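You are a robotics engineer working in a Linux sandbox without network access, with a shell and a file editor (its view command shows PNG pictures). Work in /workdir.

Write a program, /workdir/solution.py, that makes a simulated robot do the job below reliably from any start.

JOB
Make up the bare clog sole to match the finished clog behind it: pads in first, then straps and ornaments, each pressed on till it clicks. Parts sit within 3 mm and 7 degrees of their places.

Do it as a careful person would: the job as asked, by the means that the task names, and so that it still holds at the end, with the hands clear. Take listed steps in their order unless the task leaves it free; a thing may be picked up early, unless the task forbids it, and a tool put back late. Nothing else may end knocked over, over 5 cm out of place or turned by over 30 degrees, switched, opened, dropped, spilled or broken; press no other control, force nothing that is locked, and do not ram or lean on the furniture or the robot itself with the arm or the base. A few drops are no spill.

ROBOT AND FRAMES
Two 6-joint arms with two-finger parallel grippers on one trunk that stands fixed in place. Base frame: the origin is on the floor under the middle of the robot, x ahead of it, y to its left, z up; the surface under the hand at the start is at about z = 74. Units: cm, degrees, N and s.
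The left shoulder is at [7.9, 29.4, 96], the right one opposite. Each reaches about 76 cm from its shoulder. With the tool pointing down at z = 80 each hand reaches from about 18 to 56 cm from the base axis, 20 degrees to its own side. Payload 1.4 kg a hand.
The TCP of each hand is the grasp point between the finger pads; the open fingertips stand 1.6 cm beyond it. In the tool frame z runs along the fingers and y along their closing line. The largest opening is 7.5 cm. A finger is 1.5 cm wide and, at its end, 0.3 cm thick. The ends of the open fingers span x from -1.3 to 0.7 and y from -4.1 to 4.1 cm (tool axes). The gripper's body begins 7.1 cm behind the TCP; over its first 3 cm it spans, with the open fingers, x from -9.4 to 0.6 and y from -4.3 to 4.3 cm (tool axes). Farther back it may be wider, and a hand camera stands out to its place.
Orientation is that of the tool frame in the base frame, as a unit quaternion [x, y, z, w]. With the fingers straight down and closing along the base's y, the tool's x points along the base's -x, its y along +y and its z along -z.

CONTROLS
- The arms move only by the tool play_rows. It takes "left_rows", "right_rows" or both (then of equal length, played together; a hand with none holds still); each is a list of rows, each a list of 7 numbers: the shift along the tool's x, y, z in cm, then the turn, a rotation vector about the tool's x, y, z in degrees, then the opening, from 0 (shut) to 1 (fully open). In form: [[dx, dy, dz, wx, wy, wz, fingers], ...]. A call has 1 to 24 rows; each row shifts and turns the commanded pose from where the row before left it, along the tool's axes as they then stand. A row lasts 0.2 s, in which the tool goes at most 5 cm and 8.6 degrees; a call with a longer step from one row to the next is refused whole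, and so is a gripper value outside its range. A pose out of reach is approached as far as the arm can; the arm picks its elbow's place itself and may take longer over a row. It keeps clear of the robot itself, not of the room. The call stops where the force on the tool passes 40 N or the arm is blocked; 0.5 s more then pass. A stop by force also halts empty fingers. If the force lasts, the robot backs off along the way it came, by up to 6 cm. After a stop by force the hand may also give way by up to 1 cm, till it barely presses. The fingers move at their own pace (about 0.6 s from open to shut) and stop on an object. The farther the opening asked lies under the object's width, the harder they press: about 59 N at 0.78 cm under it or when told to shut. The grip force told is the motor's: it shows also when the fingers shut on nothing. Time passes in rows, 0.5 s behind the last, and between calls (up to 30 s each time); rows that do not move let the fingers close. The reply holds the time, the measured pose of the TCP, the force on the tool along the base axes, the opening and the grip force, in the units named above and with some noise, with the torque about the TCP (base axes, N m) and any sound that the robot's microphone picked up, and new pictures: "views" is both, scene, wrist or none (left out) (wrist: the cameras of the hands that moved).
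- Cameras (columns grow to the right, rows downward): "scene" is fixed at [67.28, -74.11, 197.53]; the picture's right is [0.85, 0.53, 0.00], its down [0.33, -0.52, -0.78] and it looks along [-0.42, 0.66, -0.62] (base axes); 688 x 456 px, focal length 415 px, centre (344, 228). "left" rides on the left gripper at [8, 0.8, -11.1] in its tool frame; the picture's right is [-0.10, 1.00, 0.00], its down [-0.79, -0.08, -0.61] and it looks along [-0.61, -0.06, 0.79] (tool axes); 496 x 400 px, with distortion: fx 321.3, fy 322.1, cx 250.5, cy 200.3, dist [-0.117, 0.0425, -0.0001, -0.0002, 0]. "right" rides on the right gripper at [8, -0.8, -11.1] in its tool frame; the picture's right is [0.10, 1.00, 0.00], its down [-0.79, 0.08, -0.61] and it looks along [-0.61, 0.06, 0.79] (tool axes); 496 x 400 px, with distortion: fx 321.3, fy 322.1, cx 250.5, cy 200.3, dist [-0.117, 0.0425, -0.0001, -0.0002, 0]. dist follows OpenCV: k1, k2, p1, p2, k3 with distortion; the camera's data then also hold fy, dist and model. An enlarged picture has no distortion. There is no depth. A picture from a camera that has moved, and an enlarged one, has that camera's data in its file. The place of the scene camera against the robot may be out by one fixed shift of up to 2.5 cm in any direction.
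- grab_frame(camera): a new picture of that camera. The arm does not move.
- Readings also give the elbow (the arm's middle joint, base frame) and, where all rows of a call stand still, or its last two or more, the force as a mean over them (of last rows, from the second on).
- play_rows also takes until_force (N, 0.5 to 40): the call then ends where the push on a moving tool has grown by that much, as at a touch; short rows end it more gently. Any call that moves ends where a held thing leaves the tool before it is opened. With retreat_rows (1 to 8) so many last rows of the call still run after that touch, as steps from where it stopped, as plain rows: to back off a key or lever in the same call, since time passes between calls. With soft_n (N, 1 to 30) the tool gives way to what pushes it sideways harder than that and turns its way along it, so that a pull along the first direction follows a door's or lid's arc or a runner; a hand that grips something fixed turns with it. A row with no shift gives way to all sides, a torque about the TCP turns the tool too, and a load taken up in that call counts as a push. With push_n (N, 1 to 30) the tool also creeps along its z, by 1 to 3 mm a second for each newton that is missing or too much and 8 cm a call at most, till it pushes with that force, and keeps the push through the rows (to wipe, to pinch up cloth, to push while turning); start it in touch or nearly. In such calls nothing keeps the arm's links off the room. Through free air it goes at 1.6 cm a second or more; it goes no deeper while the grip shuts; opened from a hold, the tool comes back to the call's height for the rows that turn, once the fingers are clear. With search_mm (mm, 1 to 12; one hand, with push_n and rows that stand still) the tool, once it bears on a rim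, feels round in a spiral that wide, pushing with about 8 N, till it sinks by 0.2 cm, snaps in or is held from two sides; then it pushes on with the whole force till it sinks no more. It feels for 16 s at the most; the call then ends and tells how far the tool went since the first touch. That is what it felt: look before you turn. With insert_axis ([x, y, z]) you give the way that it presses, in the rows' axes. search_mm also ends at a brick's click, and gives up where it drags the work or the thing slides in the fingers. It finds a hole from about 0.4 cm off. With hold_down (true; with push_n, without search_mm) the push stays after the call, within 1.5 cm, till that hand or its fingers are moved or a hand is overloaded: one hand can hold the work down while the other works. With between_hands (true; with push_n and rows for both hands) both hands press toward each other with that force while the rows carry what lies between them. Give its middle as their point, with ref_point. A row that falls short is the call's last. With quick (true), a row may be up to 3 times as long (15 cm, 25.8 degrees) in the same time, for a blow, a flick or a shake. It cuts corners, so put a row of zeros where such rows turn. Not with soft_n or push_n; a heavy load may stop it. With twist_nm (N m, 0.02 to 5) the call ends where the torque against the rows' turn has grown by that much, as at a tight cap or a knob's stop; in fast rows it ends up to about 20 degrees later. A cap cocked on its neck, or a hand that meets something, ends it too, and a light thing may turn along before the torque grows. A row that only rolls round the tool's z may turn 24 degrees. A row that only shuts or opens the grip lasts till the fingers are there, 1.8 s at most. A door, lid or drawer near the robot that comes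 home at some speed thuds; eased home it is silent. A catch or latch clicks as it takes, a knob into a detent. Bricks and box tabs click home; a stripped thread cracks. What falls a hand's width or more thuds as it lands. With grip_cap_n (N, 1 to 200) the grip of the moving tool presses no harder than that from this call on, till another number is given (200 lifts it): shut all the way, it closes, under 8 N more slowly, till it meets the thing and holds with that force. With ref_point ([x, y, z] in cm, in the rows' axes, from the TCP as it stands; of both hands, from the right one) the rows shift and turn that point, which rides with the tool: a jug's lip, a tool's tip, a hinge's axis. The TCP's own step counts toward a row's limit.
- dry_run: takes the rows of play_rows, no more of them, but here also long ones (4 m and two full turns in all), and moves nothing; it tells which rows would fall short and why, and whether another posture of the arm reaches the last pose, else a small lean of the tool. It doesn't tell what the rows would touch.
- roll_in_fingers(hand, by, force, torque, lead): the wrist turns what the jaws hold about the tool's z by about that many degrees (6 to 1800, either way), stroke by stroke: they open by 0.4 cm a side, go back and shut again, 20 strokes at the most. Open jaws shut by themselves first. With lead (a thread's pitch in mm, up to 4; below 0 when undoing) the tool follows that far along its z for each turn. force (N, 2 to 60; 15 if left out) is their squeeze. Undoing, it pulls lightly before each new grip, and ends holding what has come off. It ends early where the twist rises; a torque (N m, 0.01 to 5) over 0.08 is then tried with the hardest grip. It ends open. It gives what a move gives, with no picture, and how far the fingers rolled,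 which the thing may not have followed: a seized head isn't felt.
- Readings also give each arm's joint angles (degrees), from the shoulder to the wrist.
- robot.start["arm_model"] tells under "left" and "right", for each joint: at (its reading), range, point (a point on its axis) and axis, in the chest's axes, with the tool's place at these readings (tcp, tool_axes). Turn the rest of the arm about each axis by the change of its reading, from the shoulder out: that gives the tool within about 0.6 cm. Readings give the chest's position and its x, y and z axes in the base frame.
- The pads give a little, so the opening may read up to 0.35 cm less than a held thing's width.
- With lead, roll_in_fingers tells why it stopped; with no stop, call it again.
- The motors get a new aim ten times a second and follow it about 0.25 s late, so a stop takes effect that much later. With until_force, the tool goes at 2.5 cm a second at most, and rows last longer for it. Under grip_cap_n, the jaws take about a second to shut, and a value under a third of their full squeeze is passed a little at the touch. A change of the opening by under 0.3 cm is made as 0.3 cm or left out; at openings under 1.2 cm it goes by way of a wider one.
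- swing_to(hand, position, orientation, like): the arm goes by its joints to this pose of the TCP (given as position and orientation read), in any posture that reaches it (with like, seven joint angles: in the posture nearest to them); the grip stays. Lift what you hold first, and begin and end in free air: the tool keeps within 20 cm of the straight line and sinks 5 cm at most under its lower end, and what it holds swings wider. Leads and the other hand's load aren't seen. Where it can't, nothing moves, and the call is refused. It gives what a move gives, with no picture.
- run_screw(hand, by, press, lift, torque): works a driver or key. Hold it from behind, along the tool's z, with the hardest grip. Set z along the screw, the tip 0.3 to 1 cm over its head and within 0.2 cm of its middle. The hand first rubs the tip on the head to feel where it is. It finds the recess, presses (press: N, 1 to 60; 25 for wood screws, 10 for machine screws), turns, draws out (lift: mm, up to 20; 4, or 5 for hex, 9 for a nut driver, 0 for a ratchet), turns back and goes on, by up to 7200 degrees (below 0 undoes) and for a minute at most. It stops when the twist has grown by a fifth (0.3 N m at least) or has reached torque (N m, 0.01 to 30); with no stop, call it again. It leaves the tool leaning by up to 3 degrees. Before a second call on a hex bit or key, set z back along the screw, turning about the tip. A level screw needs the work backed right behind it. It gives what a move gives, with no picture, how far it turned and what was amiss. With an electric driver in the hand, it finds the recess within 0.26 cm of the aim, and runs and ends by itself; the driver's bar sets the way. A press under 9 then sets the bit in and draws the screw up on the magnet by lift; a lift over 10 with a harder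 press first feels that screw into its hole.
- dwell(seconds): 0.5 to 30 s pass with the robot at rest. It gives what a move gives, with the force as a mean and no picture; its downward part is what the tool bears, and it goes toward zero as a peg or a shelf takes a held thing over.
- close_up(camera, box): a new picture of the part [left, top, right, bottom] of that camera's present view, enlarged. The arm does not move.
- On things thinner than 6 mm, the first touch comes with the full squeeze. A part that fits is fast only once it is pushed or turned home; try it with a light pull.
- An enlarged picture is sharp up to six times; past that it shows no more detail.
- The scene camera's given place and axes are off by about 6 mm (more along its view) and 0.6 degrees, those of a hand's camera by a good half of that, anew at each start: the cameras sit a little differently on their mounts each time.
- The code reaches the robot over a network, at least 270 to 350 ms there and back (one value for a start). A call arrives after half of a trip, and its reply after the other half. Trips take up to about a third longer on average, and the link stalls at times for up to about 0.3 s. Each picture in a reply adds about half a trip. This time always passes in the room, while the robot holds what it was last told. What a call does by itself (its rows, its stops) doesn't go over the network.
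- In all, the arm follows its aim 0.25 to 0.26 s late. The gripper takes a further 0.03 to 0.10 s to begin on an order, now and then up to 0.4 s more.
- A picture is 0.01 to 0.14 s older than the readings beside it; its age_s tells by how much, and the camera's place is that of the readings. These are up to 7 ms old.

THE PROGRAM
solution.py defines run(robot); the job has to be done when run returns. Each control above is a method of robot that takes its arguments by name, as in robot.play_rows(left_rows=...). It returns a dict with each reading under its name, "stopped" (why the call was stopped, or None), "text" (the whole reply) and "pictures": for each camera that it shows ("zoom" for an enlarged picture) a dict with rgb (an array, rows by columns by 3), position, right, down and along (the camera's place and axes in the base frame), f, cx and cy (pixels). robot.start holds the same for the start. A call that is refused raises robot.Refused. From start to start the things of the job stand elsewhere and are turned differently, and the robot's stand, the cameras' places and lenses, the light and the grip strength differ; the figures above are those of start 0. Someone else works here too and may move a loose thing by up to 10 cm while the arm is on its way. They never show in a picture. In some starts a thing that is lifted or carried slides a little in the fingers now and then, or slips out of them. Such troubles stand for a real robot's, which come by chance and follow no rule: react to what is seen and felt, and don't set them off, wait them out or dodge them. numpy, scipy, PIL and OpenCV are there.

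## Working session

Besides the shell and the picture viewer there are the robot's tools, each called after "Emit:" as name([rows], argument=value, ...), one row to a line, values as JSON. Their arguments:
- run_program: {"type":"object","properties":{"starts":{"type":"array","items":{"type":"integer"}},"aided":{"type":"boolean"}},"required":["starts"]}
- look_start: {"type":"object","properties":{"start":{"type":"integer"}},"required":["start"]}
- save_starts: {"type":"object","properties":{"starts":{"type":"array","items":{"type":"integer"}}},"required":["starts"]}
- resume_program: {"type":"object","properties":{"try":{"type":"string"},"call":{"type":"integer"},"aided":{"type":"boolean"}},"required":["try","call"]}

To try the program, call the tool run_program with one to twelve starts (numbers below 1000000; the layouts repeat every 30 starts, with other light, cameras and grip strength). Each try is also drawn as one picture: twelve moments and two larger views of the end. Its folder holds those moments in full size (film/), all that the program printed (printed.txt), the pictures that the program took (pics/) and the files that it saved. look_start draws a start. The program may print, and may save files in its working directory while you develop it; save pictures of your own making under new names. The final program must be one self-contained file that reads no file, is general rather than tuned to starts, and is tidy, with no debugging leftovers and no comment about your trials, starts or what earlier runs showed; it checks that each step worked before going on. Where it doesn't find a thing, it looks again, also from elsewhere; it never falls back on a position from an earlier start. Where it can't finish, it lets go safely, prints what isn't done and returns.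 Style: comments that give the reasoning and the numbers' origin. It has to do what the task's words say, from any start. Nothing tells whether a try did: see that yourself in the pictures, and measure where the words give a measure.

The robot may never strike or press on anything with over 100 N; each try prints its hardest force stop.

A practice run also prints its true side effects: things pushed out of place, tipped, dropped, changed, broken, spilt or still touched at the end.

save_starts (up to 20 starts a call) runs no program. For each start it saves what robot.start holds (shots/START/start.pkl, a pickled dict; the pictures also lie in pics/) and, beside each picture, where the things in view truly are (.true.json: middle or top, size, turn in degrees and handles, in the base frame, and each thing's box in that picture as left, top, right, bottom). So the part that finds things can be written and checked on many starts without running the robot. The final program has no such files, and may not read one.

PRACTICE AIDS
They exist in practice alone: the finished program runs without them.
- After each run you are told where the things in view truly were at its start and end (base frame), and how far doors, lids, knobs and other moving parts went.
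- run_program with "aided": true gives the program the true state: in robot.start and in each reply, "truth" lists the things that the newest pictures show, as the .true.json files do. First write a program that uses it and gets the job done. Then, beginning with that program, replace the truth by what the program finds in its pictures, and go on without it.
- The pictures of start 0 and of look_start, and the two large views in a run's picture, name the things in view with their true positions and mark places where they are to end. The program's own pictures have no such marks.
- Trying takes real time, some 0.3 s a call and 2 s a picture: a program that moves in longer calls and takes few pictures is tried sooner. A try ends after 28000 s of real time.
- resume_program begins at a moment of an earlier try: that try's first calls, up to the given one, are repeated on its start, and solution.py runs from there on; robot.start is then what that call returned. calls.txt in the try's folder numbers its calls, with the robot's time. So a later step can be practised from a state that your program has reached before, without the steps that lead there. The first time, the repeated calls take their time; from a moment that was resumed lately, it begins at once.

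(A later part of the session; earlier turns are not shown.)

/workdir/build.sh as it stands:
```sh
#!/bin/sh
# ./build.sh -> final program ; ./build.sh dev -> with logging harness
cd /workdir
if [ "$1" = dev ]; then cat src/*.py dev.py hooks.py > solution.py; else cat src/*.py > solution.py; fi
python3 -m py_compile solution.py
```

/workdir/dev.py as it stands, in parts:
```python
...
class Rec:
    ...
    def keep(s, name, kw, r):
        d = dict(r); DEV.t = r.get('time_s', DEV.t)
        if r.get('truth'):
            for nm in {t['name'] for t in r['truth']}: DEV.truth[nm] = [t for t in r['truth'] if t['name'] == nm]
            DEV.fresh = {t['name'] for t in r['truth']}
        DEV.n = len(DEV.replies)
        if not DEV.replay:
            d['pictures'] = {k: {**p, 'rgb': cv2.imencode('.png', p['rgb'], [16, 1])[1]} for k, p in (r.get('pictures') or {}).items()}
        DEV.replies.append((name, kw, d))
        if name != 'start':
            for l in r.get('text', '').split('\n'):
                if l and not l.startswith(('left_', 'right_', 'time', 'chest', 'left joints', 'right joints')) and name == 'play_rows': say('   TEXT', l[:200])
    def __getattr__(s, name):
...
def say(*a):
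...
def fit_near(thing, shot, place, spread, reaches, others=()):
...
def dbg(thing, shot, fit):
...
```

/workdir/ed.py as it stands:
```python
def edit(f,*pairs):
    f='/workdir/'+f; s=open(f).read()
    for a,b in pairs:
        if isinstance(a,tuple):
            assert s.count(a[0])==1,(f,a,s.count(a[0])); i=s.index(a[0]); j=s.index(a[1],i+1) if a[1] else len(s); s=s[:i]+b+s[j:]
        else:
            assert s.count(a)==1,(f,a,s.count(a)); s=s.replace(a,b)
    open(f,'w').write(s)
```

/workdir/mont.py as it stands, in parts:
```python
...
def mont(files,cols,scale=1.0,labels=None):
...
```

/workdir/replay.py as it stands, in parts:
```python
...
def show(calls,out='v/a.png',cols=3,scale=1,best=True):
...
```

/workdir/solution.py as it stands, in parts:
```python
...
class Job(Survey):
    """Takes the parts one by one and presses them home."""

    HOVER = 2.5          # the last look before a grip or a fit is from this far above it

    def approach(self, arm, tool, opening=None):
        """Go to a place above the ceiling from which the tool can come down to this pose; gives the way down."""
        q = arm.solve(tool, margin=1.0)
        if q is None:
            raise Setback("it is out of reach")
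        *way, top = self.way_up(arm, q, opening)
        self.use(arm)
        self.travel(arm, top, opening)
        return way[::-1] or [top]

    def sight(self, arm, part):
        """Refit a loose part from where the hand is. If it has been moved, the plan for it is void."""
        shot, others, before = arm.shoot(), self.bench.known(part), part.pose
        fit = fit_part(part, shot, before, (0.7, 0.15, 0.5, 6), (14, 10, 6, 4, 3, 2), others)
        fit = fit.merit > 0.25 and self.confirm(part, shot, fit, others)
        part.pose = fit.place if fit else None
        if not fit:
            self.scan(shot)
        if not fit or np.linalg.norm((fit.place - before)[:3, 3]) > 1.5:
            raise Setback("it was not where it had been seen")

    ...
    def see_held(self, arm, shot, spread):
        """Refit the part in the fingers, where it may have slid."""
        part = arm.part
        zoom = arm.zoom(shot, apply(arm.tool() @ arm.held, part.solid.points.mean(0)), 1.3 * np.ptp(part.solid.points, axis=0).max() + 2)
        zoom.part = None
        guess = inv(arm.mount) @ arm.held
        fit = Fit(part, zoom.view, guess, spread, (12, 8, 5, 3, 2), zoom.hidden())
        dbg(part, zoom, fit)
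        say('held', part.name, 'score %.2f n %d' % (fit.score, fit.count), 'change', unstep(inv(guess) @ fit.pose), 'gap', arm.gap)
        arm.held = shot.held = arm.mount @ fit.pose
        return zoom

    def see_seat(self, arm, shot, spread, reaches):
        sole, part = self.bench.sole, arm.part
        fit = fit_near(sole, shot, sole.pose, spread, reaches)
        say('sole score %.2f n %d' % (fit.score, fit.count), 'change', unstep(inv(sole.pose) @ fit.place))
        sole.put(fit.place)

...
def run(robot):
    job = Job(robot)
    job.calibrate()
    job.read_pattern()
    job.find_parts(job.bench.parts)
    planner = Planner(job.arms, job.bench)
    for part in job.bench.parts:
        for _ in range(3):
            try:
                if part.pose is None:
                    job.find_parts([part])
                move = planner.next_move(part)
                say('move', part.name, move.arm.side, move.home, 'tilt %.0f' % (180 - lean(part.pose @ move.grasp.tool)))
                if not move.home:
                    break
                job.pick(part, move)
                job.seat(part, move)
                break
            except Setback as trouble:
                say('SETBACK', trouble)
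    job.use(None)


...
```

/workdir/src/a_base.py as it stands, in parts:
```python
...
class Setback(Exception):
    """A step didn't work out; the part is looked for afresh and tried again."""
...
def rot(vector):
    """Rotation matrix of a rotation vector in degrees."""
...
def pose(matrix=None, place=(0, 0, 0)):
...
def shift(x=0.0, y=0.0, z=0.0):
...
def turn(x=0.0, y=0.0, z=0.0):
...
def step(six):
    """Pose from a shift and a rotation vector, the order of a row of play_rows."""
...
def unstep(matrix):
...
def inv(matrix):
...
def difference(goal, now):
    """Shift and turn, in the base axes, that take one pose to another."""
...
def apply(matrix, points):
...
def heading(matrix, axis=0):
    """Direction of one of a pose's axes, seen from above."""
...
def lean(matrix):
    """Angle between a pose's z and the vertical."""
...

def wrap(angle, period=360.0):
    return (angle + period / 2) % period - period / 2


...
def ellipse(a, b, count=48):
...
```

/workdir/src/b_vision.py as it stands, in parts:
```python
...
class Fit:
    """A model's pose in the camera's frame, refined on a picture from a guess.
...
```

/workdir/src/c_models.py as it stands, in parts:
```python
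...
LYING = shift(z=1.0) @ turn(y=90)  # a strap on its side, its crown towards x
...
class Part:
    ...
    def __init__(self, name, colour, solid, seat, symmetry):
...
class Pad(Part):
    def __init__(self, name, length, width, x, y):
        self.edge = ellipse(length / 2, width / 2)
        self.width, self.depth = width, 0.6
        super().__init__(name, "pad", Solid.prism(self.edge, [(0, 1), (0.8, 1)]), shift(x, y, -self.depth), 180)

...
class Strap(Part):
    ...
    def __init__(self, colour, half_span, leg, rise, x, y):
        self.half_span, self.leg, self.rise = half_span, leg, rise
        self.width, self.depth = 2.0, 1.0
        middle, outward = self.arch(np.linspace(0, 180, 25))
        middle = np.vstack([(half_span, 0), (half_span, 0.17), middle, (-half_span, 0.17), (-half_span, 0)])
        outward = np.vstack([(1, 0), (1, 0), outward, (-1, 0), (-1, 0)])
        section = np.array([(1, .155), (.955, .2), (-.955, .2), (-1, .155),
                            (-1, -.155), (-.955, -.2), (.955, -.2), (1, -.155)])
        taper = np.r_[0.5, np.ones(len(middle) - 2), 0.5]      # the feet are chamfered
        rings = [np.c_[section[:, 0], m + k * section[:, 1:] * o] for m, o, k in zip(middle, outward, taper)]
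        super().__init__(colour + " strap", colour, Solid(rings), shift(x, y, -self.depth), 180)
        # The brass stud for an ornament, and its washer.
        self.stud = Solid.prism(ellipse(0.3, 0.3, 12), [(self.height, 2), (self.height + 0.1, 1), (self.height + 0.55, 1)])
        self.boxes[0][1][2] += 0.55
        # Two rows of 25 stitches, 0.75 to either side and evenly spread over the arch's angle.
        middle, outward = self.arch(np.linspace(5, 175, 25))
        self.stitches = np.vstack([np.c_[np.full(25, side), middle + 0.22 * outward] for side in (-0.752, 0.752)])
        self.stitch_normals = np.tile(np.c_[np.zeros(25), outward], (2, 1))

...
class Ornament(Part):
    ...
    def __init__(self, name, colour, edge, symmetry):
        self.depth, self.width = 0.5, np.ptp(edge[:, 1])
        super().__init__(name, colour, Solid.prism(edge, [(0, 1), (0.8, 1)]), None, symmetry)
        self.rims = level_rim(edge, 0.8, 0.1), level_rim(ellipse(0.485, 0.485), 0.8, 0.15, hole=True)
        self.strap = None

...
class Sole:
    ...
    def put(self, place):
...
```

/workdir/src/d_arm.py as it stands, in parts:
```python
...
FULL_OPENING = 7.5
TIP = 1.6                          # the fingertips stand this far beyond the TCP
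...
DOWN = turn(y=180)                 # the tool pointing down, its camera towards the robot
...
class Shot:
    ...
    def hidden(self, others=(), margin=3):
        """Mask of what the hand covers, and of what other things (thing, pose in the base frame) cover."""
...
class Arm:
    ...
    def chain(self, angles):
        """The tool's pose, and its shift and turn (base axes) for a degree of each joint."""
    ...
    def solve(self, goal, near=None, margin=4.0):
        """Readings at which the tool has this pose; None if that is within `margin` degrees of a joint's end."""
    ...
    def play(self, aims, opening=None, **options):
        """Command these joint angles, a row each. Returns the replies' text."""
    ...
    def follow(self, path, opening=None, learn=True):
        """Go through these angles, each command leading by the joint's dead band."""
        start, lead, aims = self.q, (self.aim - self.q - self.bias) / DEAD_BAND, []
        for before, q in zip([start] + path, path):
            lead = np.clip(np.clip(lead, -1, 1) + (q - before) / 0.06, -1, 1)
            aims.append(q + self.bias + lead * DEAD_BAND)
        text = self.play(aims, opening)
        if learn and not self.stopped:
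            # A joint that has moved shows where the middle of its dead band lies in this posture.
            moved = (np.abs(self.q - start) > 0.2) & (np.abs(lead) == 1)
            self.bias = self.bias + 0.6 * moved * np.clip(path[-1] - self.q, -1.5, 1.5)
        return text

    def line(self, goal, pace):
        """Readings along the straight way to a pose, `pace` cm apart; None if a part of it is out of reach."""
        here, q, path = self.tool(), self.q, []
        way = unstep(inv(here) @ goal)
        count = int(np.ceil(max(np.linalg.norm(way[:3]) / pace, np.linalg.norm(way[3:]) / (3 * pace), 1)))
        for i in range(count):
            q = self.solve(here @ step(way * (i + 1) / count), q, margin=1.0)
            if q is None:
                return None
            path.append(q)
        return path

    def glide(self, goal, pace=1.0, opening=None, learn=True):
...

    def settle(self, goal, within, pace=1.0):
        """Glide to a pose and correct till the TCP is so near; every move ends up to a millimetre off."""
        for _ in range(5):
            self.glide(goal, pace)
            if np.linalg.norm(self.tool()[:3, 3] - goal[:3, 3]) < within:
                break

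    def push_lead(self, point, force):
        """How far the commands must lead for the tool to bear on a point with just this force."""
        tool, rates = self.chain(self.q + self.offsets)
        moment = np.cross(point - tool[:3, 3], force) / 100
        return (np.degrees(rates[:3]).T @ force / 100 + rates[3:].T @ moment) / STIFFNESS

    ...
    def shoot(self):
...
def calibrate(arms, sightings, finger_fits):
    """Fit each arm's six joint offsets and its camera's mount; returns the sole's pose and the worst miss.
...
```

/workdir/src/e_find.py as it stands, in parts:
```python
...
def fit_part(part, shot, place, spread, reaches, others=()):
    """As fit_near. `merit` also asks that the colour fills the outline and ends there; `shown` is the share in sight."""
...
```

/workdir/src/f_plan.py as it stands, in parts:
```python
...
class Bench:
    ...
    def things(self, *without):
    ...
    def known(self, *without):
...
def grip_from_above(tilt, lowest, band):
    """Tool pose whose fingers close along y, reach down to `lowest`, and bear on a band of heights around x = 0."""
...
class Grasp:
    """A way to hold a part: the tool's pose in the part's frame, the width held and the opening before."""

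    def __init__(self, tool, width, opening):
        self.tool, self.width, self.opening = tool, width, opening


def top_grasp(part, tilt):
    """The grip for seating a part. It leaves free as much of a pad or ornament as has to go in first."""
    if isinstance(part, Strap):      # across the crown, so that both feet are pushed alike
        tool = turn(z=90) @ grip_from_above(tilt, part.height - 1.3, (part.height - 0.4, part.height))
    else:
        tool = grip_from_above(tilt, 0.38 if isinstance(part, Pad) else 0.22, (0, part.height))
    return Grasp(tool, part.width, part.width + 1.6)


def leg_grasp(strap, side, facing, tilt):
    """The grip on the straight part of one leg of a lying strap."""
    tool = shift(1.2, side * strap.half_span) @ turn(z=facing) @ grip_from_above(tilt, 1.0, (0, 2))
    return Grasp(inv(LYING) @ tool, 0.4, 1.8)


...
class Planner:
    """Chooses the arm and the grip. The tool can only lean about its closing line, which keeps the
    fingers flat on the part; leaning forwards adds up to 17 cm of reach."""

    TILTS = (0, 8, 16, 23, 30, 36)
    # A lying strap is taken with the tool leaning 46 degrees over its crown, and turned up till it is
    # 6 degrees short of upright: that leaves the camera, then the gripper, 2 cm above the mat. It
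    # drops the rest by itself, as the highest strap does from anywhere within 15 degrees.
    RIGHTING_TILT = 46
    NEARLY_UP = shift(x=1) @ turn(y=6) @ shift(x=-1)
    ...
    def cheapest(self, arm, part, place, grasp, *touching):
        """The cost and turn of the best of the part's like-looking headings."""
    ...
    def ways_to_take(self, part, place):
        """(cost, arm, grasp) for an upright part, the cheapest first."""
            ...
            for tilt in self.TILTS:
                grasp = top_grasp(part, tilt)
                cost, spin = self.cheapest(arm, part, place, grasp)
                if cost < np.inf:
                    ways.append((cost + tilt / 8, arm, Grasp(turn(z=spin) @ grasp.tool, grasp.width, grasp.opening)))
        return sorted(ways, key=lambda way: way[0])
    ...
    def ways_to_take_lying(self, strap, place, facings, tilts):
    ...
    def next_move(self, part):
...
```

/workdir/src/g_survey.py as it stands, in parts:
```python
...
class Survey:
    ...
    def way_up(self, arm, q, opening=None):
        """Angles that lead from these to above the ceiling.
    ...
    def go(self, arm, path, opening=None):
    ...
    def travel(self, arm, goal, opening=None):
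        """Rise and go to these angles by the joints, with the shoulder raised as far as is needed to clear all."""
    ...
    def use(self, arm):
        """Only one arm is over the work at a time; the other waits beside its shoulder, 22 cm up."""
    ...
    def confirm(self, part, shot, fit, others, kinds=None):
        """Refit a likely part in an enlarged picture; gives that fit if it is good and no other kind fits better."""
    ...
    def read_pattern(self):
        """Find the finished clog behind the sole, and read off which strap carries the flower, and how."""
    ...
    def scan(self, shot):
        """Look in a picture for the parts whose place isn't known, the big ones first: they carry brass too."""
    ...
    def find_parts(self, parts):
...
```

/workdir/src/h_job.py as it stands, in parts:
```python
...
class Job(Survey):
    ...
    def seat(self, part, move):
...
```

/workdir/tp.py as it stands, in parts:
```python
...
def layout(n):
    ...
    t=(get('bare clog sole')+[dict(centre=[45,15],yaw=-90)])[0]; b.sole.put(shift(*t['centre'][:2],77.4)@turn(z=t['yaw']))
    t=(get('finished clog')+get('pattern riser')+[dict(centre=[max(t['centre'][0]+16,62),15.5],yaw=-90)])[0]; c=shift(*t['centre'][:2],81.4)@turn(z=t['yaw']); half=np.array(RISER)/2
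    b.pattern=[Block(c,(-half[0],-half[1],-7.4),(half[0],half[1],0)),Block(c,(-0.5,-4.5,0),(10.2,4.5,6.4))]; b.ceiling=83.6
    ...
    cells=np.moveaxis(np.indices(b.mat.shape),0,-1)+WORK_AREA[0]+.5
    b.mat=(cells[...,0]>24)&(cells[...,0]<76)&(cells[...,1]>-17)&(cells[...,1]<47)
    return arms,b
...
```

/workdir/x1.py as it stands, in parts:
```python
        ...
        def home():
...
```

```bash
cd /workdir && cat > tp2.py <<'E'
from tp import *
arms,b=layout(0); a=arms[0]
print(a.range.T, a.points)
# radial reach at z=75 / 78 / 83 for tilt, lean direction radial
for z in (75,78,83):
  for side in (0,45,70):
    out=[]
    for tilt in (0,8,16,23,30,36,45):
        ok=[r for r in range(10,80) if a.solve(shift(6+r,30,z)@turn(z=side)@turn(y=-tilt)@DOWN) is not None]
        out.append('%d:%s'%(tilt,(ok[0],ok[-1]) if ok else None))
    print(z,side,*out)
for n in (4,5,7,8,9,11,13,15,17,18,19,21,22,24,25,27,29):
    arms,b=layout(n); P=Planner(arms,b); 
    for p in b.parts:
        if p.pose is None: continue
        if lean(p.pose)<45:
            w=P.ways_to_take(p,p.pose); seat=b.sole.pose@p.seat
            ss=[(a.side[0],t) for a in arms for t in P.TILTS if P.cheapest(a,p,seat,top_grasp(p,t),b.sole,getattr(p,'strap',None))[0]<np.inf]
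            if not w or not ss: print(n,p.name,'at',p.pose[:2,3],round(heading(p.pose)),len(w),'seat',seat[:2,3].round(),round(heading(seat)),len(ss))
        elif not P.ways_to_take_lying(p,p.pose,[0,180],(-15,)+P.TILTS+(46,)): print(n,p.name,'lying',p.pose[:2,3],heading(p.pose,2))
        p.seated=True; b.sole.put(b.sole.pose)
E
python3 tp2.py
```

```text
[[-148.  -88.    2.  -88.    2. -118.]
 [ 173.  118.  175.   88.  178.  118.]] [[  6.002  29.988  91.91 ]
 [  7.902  29.347  96.   ]
 [ 15.111  26.934 121.28 ]
 [ 39.038  18.934 120.9  ]
 [ 42.807  17.673 113.51 ]
 [ 39.078  18.944 109.97 ]]
75 0 0:(16, 48) 8:(18, 52) 16:(18, 55) 23:(18, 58) 30:(21, 61) 36:(23, 63) 45:(27, 67)
75 45 0:(10, 50) 8:(11, 52) 16:(14, 54) 23:(16, 57) 30:(17, 59) 36:(19, 60) 45:(20, 63)
75 70 0:(10, 51) 8:(12, 52) 16:(13, 54) 23:(13, 54) 30:(13, 55) 36:(12, 56) 45:(14, 57)
78 0 0:(18, 48) 8:(19, 51) 16:(21, 55) 23:(21, 58) 30:(21, 61) 36:(22, 63) 45:(26, 67)
78 45 0:(12, 49) 8:(10, 52) 16:(12, 54) 23:(14, 56) 30:(16, 58) 36:(17, 60) 45:(19, 62)
78 70 0:(10, 51) 8:(10, 52) 16:(11, 53) 23:(11, 54) 30:(11, 55) 36:(10, 56) 45:(14, 56)
83 0 0:(19, 47) 8:(20, 51) 16:(22, 54) 23:(24, 57) 30:(25, 60) 36:(25, 63) 45:(25, 66)
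83 45 0:(12, 48) 8:(10, 51) 16:(10, 53) 23:(10, 55) 30:(10, 57) 36:(10, 59) 45:(10, 62)
83 70 0:(10, 50) 8:(10, 51) 16:(10, 52) 23:(10, 53) 30:(10, 54) 36:(10, 55) 45:(14, 56)
4 round pad at [57.9 -6. ] -111 0 seat [55. 25.] -85 6
5 round pad at [ 39.4 -16.9] -47 0 seat [35. 15.] -100 10
5 blue strap at [22.3 26.5] -80 0 seat [33.  6.] -100 12
7 round pad at [ 59.1 -18.4] -152 0 seat [61. 14.] -112 0
8 round pad at [61.2  0.3] -111 0 seat [47. 24.] -90 6
9 red strap at [58.5 32.4] -59 0 seat [45.  8.] 11 9
9 flower ornament at [ 47.4 -19.5] -103 0 seat [45.  8.] 11 9
11 round pad at [55.2  2.6] -104 0 seat [42. 19.] -85 7
11 yellow strap lying [56.307 20.488] 85.0
13 long pad at [ 50.9 -17.4] -85 1 seat [59.  3.] -94 0
13 round pad at [65.2 -9.7] -74 0 seat [60. 16.] -94 0
13 red strap at [72.  26.2] -79 0 seat [59.  3.] -94 2
13 flower ornament at [ 42.6 -13.5] -58 9 seat [59.  3.] -94 0
15 round pad at [60.7 -5.8] -90 0 seat [51. 25.] -100 6
15 yellow strap at [61.7 31.7] -119 0 seat [48.  9.] -100 7
17 round pad at [ 34.7 -20.7] 60 0 seat [46. 15.] -105 7
17 brass ornament at [ 41.  -21.6] -82 0 seat [44.  6.] -105 10
18 round pad at [ 62.7 -18.8] -89 0 seat [49. 10.] -73 6
18 red strap at [64.6 27.2] -116 0 seat [53. -2.] -73 4
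18 brass ornament at [ 46.9 -26.5] 164 0 seat [52.  1.] -73 6
18 flower ornament at [ 45.3 -21.6] -76 0 seat [53. -2.] -73 2
19 long pad at [65.2  3.1] -80 0 seat [54.  3.] -86 2
21 long pad at [52.6 -9.5] -90 3 seat [58. 13.] -107 0
21 round pad at [64.6 -2.9] -121 0 seat [61. 26.] -107 0
21 flower ornament at [39.4 -4.6] -92 12 seat [58. 13.] -107 0
22 round pad at [59.7  0.7] -49 0 seat [47. 24.] -86 6
22 yellow strap at [60.1 27.1] -104 0 seat [48.  7.] -86 9
24 round pad at [ 62.8 -17.1] -114 0 seat [56. 14.] -96 4
24 yellow strap at [70.4 24.9] -63 0 seat [55. -3.] -96 5
25 round pad at [65.7  4.4] -115 0 seat [53. 23.] -84 6
27 round pad at [ 60.  -13.2] -73 0 seat [43. 15.] -73 6
27 red strap at [60.4 31.5] -88 0 seat [47.  2.] -73 9
29 round pad at [57.  -0.4] 107 0 seat [45. 18.] -89 6
29 yellow strap at [55.2 23.9] -83 0 seat [46.  1.] -89 10
29 red strap at [60.  29.6] -82 0 seat [45.  5.] -89 10
```

```bash
cd /workdir && python3 tab.py | grep -E "==|riser|sole" | awk '/==/{printf "\n%s ",$2} !/==/{printf "%s %s %s | ",$2,$3,$4" "$5}' | cut -c1-100; cat > tp3.py <<'E'
from tp import *
ims=[]
for n in map(int,sys.argv[1:]):
    arms,b=layout(n); im=np.full((420,330,3),255,np.uint8); px=lambda p:np.round(np.c_[(50-p[:,1])*4+10,(90-p[:,0])*5+10]).astype(np.int32)
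    for t in b.things():
        if isinstance(t,Block):
            lo,hi=t.boxes[0]; P=apply(t.pose,[(lo[0],lo[1],0),(hi[0],lo[1],0),(hi[0],hi[1],0),(lo[0],hi[1],0)])
        else: P=apply(t.pose,t.solid.points)
        c={'red':(0,0,255),'blue':(255,0,0),'yellow':(0,180,200),'pad':(30,60,120),'white':(200,0,200)}.get(getattr(t,'colour',''),(90,90,90))
        cv2.polylines(im,[cv2.convexHull(px(P))],True,c,1)
    for y in(30,-30):
        for r in (48,58,63): cv2.polylines(im,[px(ellipse(r,r,90)+(6,y))],True,(200,220,200),1)
    ims.append(im)
cv2.imwrite('v/a.png',mont(ims,5,.8,sys.argv[1:]))
E
sed -i 's/(50-p\[:,1\])\*4+10,(90-p\[:,0\])\*5+10/(50-p[:,1])*4+5,(95-p[:,0])*4+10/; s/(420,330,3)/(350,330,3)/' tp3.py; python3 tp3.py 4 5 7 8 9 11 13 15 18 19 21 22 24 25 29
```

```text
0 clog sole [45.8, 13.5, | riser [72.8, 15.5, 76.0] | 
1 clog sole [47.3, 17.7, | riser [67.8, 15.5, 76.0] | 
2 clog sole [51.8, 14.2, | riser [67.8, 15.5, 76.0] | 
3 clog sole [49.9, 17.8, | 
4 clog sole [55.9, 17.5, | 
5 clog sole [33.5, 7.1, | riser [57.8, 5.5, 76.0] | 
6 clog sole [49.4, 8.7, | riser [67.8, 10.5, 76.0] | 
7 clog sole [57.9, 6.9, | 
8 clog sole [46.9, 16.5, | 
9 clog sole [40.1, 7.0, | 
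10 clog sole [47.7, 11.9, | riser [67.8, 10.5, 76.0] | 
11 clog sole [42.7, 10.8, | 
12 clog sole [49.5, 16.1, | 
13 clog sole [59.3, 7.9, | 
14 clog sole [50.2, 14.4, | riser [67.8, 15.5, 76.0] | 
15 clog sole [49.6, 17.2, | 
16 clog sole [36.0, 7.2, | riser [57.8, 5.5, 76.0] | 
17 clog sole [44.5, 7.2, | riser [62.8, 5.5, 76.0] | 
18 clog sole [51.5, 2.4, | 
19 clog sole [53.9, 8.4, | 
20 clog sole [44.7, 10.8, | riser [67.8, 10.5, 76.0] | 
21 clog sole [59.3, 18.1, | 
22 clog sole [47.5, 15.8, | 
23 clog sole [50.1, 20.5, | 
24 clog sole [55.4, 5.8, | 
25 clog sole [54.0, 14.7, | 
26 clog sole [48.1, 15.7, | 
27 clog sole [46.0, 7.2, | 
28 clog sole [47.1, 15.9, | 
29 clog sole [45.3, 10.1, | 
```

View /workdir/v/a.png

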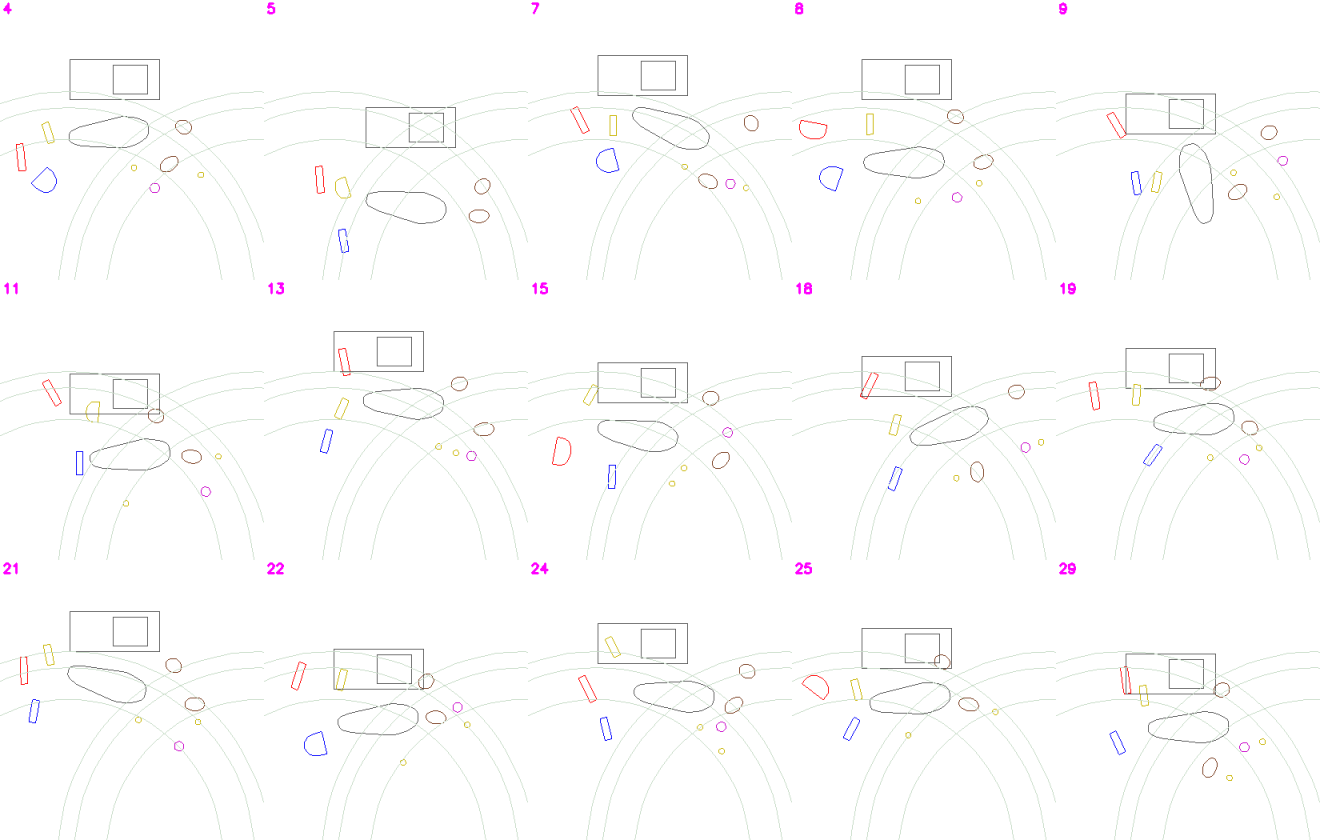

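```bash
cd /workdir && python3 - <<'E'
from ed import edit
edit('tp.py',
 ("[dict(centre=[max(t['centre'][0]+16,62),15.5],yaw=-90)]","[dict(centre=[57.8+5*np.ceil((t['centre'][0]+18.5-57.8)/5)+5*(n in(9,11,29,22,15,18,24,13,19,25)),.5+5*round((t['centre'][1]-.5)/5)],yaw=-90)]"),
 ("(cells[...,0]>24)&(cells[...,0]<76)&(cells[...,1]>-17)&(cells[...,1]<47)","(cells[...,0]>b.sole.pose[0,3]-22)&(cells[...,0]<76)&(cells[...,1]>b.sole.pose[1,3]-30)&(cells[...,1]<b.sole.pose[1,3]+32)"))
edit('src/f_plan.py',
 (('def top_grasp(part, tilt):','def leg_grasp'),
 '''def top_grasps(part, tilt):
    """The grips for seating a part. They leave free as much of a pad or ornament as has to go in first."""
    if isinstance(part, Strap):      # across the crown, so that both feet are pushed alike
        return [Grasp(turn(z=90) @ grip_from_above(tilt, part.height - 1.3, (part.height - 0.4, part.height)), part.width)]
    if isinstance(part, Pad):
        tool = grip_from_above(tilt, 0.42, (0, part.height))
        return [Grasp(tool, part.width), Grasp(turn(z=90) @ tool, part.length)]
    return [Grasp(grip_from_above(tilt, 0.22, (0, part.height)), part.width)]


'''),
 ('''    def __init__(self, tool, width, opening):
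        self.tool, self.width, self.opening = tool, width, opening''','''    def __init__(self, tool, width):
        self.tool, self.width, self.opening = tool, width, min(width + 1.6, FULL_OPENING)'''),
 ('return Grasp(inv(LYING) @ tool, 0.4, 1.8)','return Grasp(inv(LYING) @ tool, 0.4)'),
 ('''                grasp = top_grasp(part, tilt)
                cost, spin = self.cheapest(arm, part, place, grasp)
                if cost < np.inf:
                    ways.append((cost + tilt / 8, arm, Grasp(turn(z=spin) @ grasp.tool, grasp.width, grasp.opening)))''',
  '''                for grasp in top_grasps(part, tilt):
                    cost, spin = self.cheapest(arm, part, place, grasp)
                    if cost < np.inf:
                        ways.append((cost + tilt / 8 + grasp.width / 4, arm, Grasp(turn(z=spin) @ grasp.tool, grasp.width))'''+')'),
 ('TILTS = (0, 8, 16, 23, 30, 36)','TILTS = (0, 8, 16, 23, 30, 36, 41)'))
edit('src/c_models.py',('self.width, self.depth = width, 0.6','self.length, self.width, self.depth = length, width, 0.6'))
E
timeout 500 python3 tp.py
```

```text
0 sole [46. 14.] -10 lo:L30(98) ro:R36(50) ye:L16(43) re:L0(58) bl:L0(74) br:L0(57) br:L16(57) fl:L8(56) 2s
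1 sole [47. 18.] 84 lo:L0(87) ro:L0(58) ye:L16(98) re:L0(70) bl:L0(66) br:L0(63) br:L0(78) fl:L0(85) 1s
2 sole [52. 14.] -95 lo:L0(61) ro:L23(93) ye:L46>L16(59) re:L0>L46>L8(47) bl:L8(55) br:L0(61) br:L16(55) fl:L0(57) 2s
3 sole [50. 18.] -83 lo:L8(63) ro:R23>L41(92) ye:L8(50) re:L8(61) bl:L0(53) br:L30(102) br:L0(50) fl:L0(50) 3s
4 sole [56. 18.] -85 lo:L23(64) ro:L41(110) ye:L23(53) re:L23(63) bl:L46>L16(56) br:L30(83) br:L23(55) fl:L30(48) 2s
5 sole [34.  7.] -100 lo:R0(78) ro:R16(48) ye:L0>L46>L0(81) re:L0(89) bl:FAIL ? ? ? 1s
6 sole [49.  9.] -104 lo:L16(59) ro:L41(116) ye:L16(61) re:L15>L46>L8(49) bl:L8(55) br:R30(58) br:L0(53) fl:L0(58) 2s
7 sole [58.  7.] -112 lo:L23(41) ro:R23>L41(85) ye:L30(57) re:L30(61) bl:L46>L30(63) br:L30(61) br:R30(63) fl:R0>R41(58) 6s
8 sole [47. 16.] -90 lo:L23(87) ro:L36(127) ye:L16(81) re:L46>L23(96) bl:L0>L46>L0(66) br:L0(62) br:L0(57) fl:L0(67) 2s
9 sole [40.  7.] 11 lo:L8(76) ro:R16(89) ye:L0(51) re:L16(84) bl:L0(76) br:R16(56) br:L0(54) fl:R23(51) 2s
10 sole [48. 12.] -81 lo:L8(59) ro:L23(98) ye:L16(60) re:L46>L8(58) bl:L0>L46>L0(54) br:L23(92) br:L16(61) fl:L8(56) 3s
11 sole [43. 11.] -85 lo:R16(55) ro:L23(120) ye:L46>L8(67) re:L30(103) bl:L0(75) br:R23(57) br:L0(52) fl:L8(76) 2s
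12 sole [50. 16.] -72 lo:L8(56) ro:L30(104) ye:L16(56) re:L8(56) bl:L0(53) br:L0(54) br:L0(47) fl:L8(53) 2s
13 sole [59.  8.] -94 lo:R0>L41(68) ro:R41>L23(55) ye:L16>L41(58) re:FAIL bl:L30(53) br:L30(53) br:R36(57) fl:FAIL 58s
14 sole [50. 14.] -93 lo:L0(51) ro:L0(58) ye:L46>L16(65) re:L8(56) bl:L8(63) br:L0(57) br:L0(50) fl:L0(47) 2s
15 sole [50. 17.] -100 lo:L23(77) ro:R36>L30(78) ye:L23(90) re:L0>L46>L0(50) bl:L0(54) br:L0(55) br:L0(58) fl:L36(76) 4s
16 sole [36.  7.] -74 lo:R0(61) ro:R16(49) ye:L0(68) re:L0(81) bl:L46>L0(91) ? ? fl:L0(73) 1s
17 sole [44.  7.] -105 lo:R8(55) ro:L41(85) ye:L8(61) re:L0(51) bl:L0(58) br:R16(48) br:R0(51) fl:L0(61) 2s
18 sole [52.  2.] -73 lo:R23(60) ro:R30(49) ye:L8>R41(94) re:L36(50) bl:L23(47) br:R23(49) br:R23(61) fl:L41(69) 5s
19 sole [54.  8.] -86 lo:FAIL ro:L36(102) ye:L30(51) re:L30(65) bl:L23(62) br:L30(78) br:L30(55) fl:L36(54) 3s
20 sole [45. 11.] -82 lo:L0(58) ro:L36(129) ye:L46>L16(70) re:L0(55) bl:L0(67) br:L0(60) br:L0(51) fl:L0(55) 2s
21 sole [59. 18.] -107 lo:R23>L30(76) ro:FAIL ye:L41(92) re:L30(75) bl:L23(59) br:L30(72) br:L23(57) fl:FAIL 73s
22 sole [48. 16.] -86 lo:L16(83) ro:L36(97) ye:L23(85) re:L30(101) bl:L0>L46>L0(63) br:L30(107) br:L0(60) fl:L36(90) 2s
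23 sole [50. 20.] -80 lo:L8(66) ro:L23(106) ye:L8(54) re:L8(64) bl:L0>L46>L0(56) br:L0(54) br:L0(53) fl:L0(53) 2s
24 sole [55.  6.] -96 lo:R30(48) ro:R36>L41(47) ye:FAIL re:L30(58) bl:L23(51) br:L23(50) br:R30(64) fl:R41(51) 4s
25 sole [54. 15.] -84 lo:L30(78) ro:FAIL ye:L23(54) re:L8>R46>L16(50) bl:L16(61) br:L36(96) br:L23(53) ? 4s
26 sole [48. 16.] -80 lo:L8(66) ro:L36(102) ye:L8(53) re:L16(78) bl:L0(60) br:L0(56) br:L0(49) fl:L0(52) 2s
27 sole [46.  7.] -73 lo:R16(53) ro:R36(61) ye:L23(56) re:L23(71) bl:L46>L0(53) br:L23(89) br:L16(49) fl:L16(62) 2s
28 sole [47. 16.] -84 lo:L23(93) ro:L36(127) ye:L8(61) re:L30(101) bl:L0>L46>L0(65) br:L0(59) br:L0(60) fl:L0(61) 2s
29 sole [45. 10.] -89 lo:L0(58) ro:L36(126) ye:L8(56) re:L23(89) bl:L0(62) br:L23(97) br:L0(53) fl:L8(65) 2s
```

```bash
cd /workdir && cat > src/h_job.py <<'E'
# ----------------------------------------------------------------------------- the job


class Job(Survey):
    """Takes the parts one by one and presses them home."""

    HOVER = 2.5          # the last look before a grip or a fit is from this far above it

    def approach(self, arm, tool, opening=None):
        """Go to a place above the ceiling from which the tool can come down to this pose; gives the way down."""
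        q = arm.solve(tool, margin=1.0)
        if q is None:
            raise Setback("it is out of reach")
        *way, top = self.way_up(arm, q, opening)
        self.use(arm)
        self.travel(arm, top, opening)
        return way[::-1] or [top]

    def sight(self, arm, part):
        """Refit a loose part from where the hand is. If it has been moved, the plan for it is void."""
        shot, others, before = arm.shoot(), self.bench.known(part), part.pose
        fit = fit_part(part, shot, before, (0.7, 0.15, 0.5, 6), (14, 10, 6, 4, 3, 2), others)
        fit = fit.merit > 0.25 and self.confirm(part, shot, fit, others)
        part.pose = fit.place if fit else None
        if not fit:
            self.scan(shot)
        if not fit or np.linalg.norm((fit.place - before)[:3, 3]) > 1.5:
            raise Setback("it was not where it had been seen")

    def pick(self, part, move):
        arm, grasp = move.arm, move.grasp
        self.approach(arm, shift(z=self.HOVER) @ part.pose @ grasp.tool, grasp.opening)
        self.sight(arm, part)
        q = arm.solve(shift(z=self.HOVER) @ part.pose @ grasp.tool, arm.q, 1.0)
        self.go(arm, self.way_up(arm, q)[-2::-1])
        self.sight(arm, part)
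        goal = level(part.pose) @ grasp.tool
        arm.glide(shift(z=0.3) @ goal)
        n = arm.creep(goal, 0.1)
        held = inv(arm.tool()) @ part.pose
        say('at grip', n, difference(arm.tool(), goal))
        arm.play([arm.aim] * 5, 0)
        say('gripped', part.name, 'gap', arm.gap, 'of', grasp.width, 'moved', difference(arm.tool(), goal))
        arm.part, arm.held = part, grasp.centred(held)
        part.pose = None
        arm.glide(shift(z=self.HOVER) @ goal)
        self.see_held(arm, arm.shoot(), (0.3, 0.3, 0.2, 3, 3, 3))
        say('  held vs plan', unstep(grasp.tool @ arm.held))

    def see_held(self, arm, shot, spread):
        """Refit the part in the fingers, where it may have slid."""
        part = arm.part
        zoom = arm.zoom(shot, apply(arm.tool() @ arm.held, part.solid.points.mean(0)), 1.3 * np.ptp(part.solid.points, axis=0).max() + 2)
        zoom.part = None
        guess = inv(arm.mount) @ arm.held
        fit = Fit(part, zoom.view, guess, spread, (12, 8, 5, 3, 2), zoom.hidden())
        dbg(part, zoom, fit)
        say('held', part.name, 'score %.2f n %d' % (fit.score, fit.count), 'change', unstep(inv(guess) @ fit.pose), 'gap', arm.gap)
        arm.held = shot.held = arm.mount @ fit.pose
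        return zoom

    def see_seat(self, arm, shot, spread, reaches):
        sole, part = self.bench.sole, arm.part
        fit = fit_near(sole, shot, sole.pose, spread, reaches)
        say('sole score %.2f n %d' % (fit.score, fit.count), 'change', unstep(inv(sole.pose) @ fit.place))
        sole.put(fit.place)

    def off(self, arm, move):
        """The held part's pose from its seat, as a step."""
        return unstep(inv(self.bench.sole.pose @ move.to) @ arm.tool() @ arm.held)

    def feel_in(self, part, move):
        arm, sole = move.arm, self.bench.sole
        for i in range(45):
            if i % 5 == 0:
                shot = arm.shoot()
                self.see_held(arm, shot, (0.05, 0.05, 0.05, 0.5, 0.5, 0.5))
                self.see_seat(arm, shot, (0.15, 0.1, 0.3, 0.4), (4, 3, 2))
            off = self.off(arm, move)
            say('  feel', i, off - (0, 0, part.depth, 0, 0, 0), arm.force)
            if off[2] < part.depth - part.caught:
                return i
            touching = arm.force[2] > 1.8 and off[2] < part.depth + 0.2
            height = off[2] if touching else off[2] - 0.3 if np.linalg.norm(off[:2]) < 0.2 else part.depth + 0.1
            arm.nudge(sole.pose @ shift(z=height) @ move.to @ inv(arm.held), 0.6 * (3 - arm.force[2]) * touching)
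        return None

    def press(self, arm, point, most, show):
        base = arm.aim
        lead = arm.push_lead(point, np.array([0, 0, -1.0]))
        snapped = False
        for force in np.arange(3, most + 1, 3):
            snapped = 'snap' in arm.play([base + lead * force] * 2)
            say('  push', force, show(), arm.force, arm.gap, 'SNAP' * snapped)
            if snapped or arm.stopped:
                break
        if not arm.stopped:
            arm.play([base + lead * force * k for k in (0.6, 0.3, 0, 0)])
        return snapped

    def seat(self, part, move):
        arm, sole = move.arm, self.bench.sole
        def goal(height):
            return sole.pose @ shift(z=part.depth + height) @ move.to @ inv(arm.held)
        way = self.approach(arm, goal(self.HOVER))
        self.see_seat(arm, arm.shoot(), (0.7, 0.3, 0.7, 2), (14, 10, 6, 4, 3, 2))
        self.go(arm, way)
        self.see_seat(arm, arm.shoot(), (0.3, 0.15, 0.4, 1), (8, 6, 4, 3, 2))
        arm.glide(goal(0.4))
        n = self.feel_in(part, move)
        say('FEEL', part.name, n)
        snapped = False
        if not isinstance(part, Pad):
            for _ in range(8):
                arm.nudge(goal(-part.depth - 0.3))
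                if arm.force[2] > 3:
                    break
            snapped = self.press(arm, apply(arm.tool() @ arm.held, (0, 0, 0)), 33, lambda: self.off(arm, move))
        arm.play([arm.aim] * 3, move.grasp.opening)
        arm.part = None
        arm.glide(shift(z=2) @ arm.tool())
        if isinstance(part, Pad):
            q = arm.solve(sole.pose @ move.to @ shift(z=0.8) @ grip_from_above(0, 0, (0, 0.1)))
            tool = arm.tool()
            tool = shift(*(apply(sole.pose @ move.to, (0, 0, 0.8)) - apply(tool, (0, 0, TIP)))) @ tool
            arm.glide(shift(z=1.0) @ tool, opening=0)
            arm.play([arm.aim] * 3)
            for _ in range(15):
                arm.nudge(shift(z=-0.3) @ tool)
                if arm.force[2] > 3:
                    break
            snapped = self.press(arm, apply(arm.tool(), (0, 0, TIP)), 39, lambda: difference(arm.tool(), tool))
            arm.glide(shift(z=2) @ tool)
        say('SEATED' if snapped else 'NO SNAP', part.name)
        part.seated = True
        sole.put(sole.pose)


def run(robot):
    job = Job(robot)
    job.calibrate()
    job.read_pattern()
    job.find_parts(job.bench.parts)
    planner = Planner(job.arms, job.bench)
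    for part in job.bench.parts:
        for _ in range(3):
            try:
                if part.pose is None:
                    job.find_parts([part])
                move = planner.next_move(part)
                say('move', part.name, move.arm.side, move.home, 'tilt %.0f' % (180 - lean(part.pose @ move.grasp.tool)))
                if not move.home:
                    break
                job.pick(part, move)
                job.seat(part, move)
                break
            except Setback as trouble:
                say('SETBACK', trouble)
    job.use(None)
E
python3 - <<'E'
from ed import edit
edit('src/d_arm.py',
 (('    def settle(self, goal','    def push_lead'),'''    def nudge(self, goal, force=0.0):
        """A small step of the command towards a pose, and so much more force downwards.

        Every command comes with a random error that grows with its length, so the last millimetres
        are made in steps of 1.5 mm at most, which take up the dead band bit by bit.
        """
        tool, rates = self.chain(self.q + self.offsets)
        miss = 0.7 * difference(goal, tool)
        for part, most in ((miss[:2], 0.15), (miss[2:3], 0.15), (miss[3:], 0.5)):
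            part *= most / max(np.linalg.norm(part), most)
        return self.play([self.aim + np.linalg.solve(rates, miss) + self.push_lead(tool[:3, 3], np.array([0, 0, -force]))])

    def creep(self, goal, within):
        for i in range(14):
            if np.abs(difference(goal, self.tool()) / (1, 1, 1, 10, 10, 10)).max() < within:
                break
            self.nudge(goal)
        return i

'''),
 ('self.bias + 0.6 * moved','self.bias + 0.3 * moved'))
edit('src/a_base.py',('def wrap(angle','''def level(matrix):
    """The pose with the axis that is nearest to the vertical made vertical."""
    up = matrix[:3, np.abs(matrix[2, :3]).argmax()]
    return pose(rot(np.degrees(np.cross(up, (0, 0, np.sign(up[2]))))) @ matrix[:3, :3], matrix[:3, 3])


def wrap(angle'''))
edit('src/f_plan.py',('''min(width + 1.6, FULL_OPENING)
''','''min(width + 1.6, FULL_OPENING)

    def centred(self, held):
        """Where a part that stood at `held` in the tool's frame is once the fingers have shut on it."""
        x, _, z, _, pitch, _ = unstep(held @ self.tool)
        return step((x, 0, z, 0, pitch, 0)) @ inv(self.tool)
'''))
edit('src/c_models.py',('self.length, self.width, self.depth = length, width, 0.6','self.length, self.width, self.depth, self.caught = length, width, 0.6, 0.22'),
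 ('self.width, self.depth = 2.0, 1.0','self.width, self.depth, self.caught = 2.0, 1.0, 0.35'),
 ('self.depth, self.width = 0.5, np.ptp(edge[:, 1])','self.depth, self.caught, self.width = 0.55, 0.25, np.ptp(edge[:, 1])'))
edit('dev.py',("'right joints'))","'right joints', 'stops so far'))"))
E
grep -h TEXT runs/014_start3/log.txt | cut -c1-200 | sed 's/^\[[^]]*\]//' | sort | uniq -c | sort -rn | head -5; ./build.sh dev
```

```text
     74     TEXT stops so far: 1
      1     TEXT stopped in row 2 (left hand): the arm was blocked; the commanded pose is now the measured one
      1     TEXT heard: snap
```

Emit:
run_program(starts=[1], aided=true)

```text
start 1: the program ran to its end; ended at 612 s after 491 calls; force stops 0; side effects: none; picture: runs/018_start1/film.png
truly, at the start (base frame, cm): bare clog sole middle [47.3, 17.7, 75.7], turned 84.0 degrees; round clog pad middle [37.1, 7.6, 74.4], turned -87.0 degrees; long clog pad middle [30.4, 4.1, 74.4], turned -77.0 degrees; yellow clog strap middle [58.3, 35.0, 76.2], turned -113.0 degrees; brass ornament middle [30.7, 18.0, 74.4], turned -82.0 degrees; red clog strap middle [49.7, 43.5, 76.8], turned -51.0 degrees; flower ornament middle [41.3, 1.1, 74.4], turned 4.0 degrees; blue clog strap middle [37.7, 37.7, 77.4], turned -121.0 degrees; brass ornament middle [36.1, 0.5, 74.4], turned -118.0 degrees; finished clog middle [67.8, 15.5, 82.8], turned -90.0 degrees; red tape gun middle [45.7, 59.2, 76.9], turned 5.0 degrees; pattern riser middle [67.8, 15.5, 76.0], turned -90.0 degrees
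truly, at the end (base frame, cm): bare clog sole middle [47.2, 17.8, 75.7], turned 85.0 degrees; round clog pad middle [46.6, 9.8, 77.2], turned -93.0 degrees; long clog pad middle [47.4, 22.8, 77.2], turned -94.0 degrees; yellow clog strap middle [47.7, 26.3, 78.6], turned -96.0 degrees; brass ornament middle [47.7, 26.3, 80.8], turned -3.0 degrees; red clog strap middle [47.5, 22.5, 79.2], turned -95.0 degrees; flower ornament middle [47.5, 22.5, 81.9], turned 88.0 degrees; blue clog strap middle [47.4, 18.7, 79.8], turned -95.0 degrees; brass ornament middle [47.4, 18.7, 83.1], turned -70.0 degrees; keyhole shield middle [43.8, -43.0, 74.4], turned -90.0 degrees; latch follower middle [44.3, -49.2, 75.1], turned -90.0 degrees; knob rose middle [44.3, -37.0, 74.4], turned -90.0 degrees; latch bolt middle [50.4, -44.3, 74.9], turned -90.0 degrees; red tape gun middle [45.7, 59.2, 76.9], turned 5.0 degrees; dead bolt middle [56.3, -45.8, 75.2], turned -90.0 degrees; snib slide middle [62.0, -38.7, 75.0], turned -90.0 degrees
truly, parts that move: small brown carton back top flap turns from 90 (shut) to 0 (open) degrees: 0 at the start, 0 to 0 on the way, 0 at the end; small brown carton right top flap turns from 90 (shut) to 0 (open) degrees: -0 at the start, -0 to -0 on the way, -0 at the end; small brown carton right wall turns from 90 (shut) to 0 (open) degrees: 2 at the start, 2 to 2 on the way, 2 at the end
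cpu 12
```

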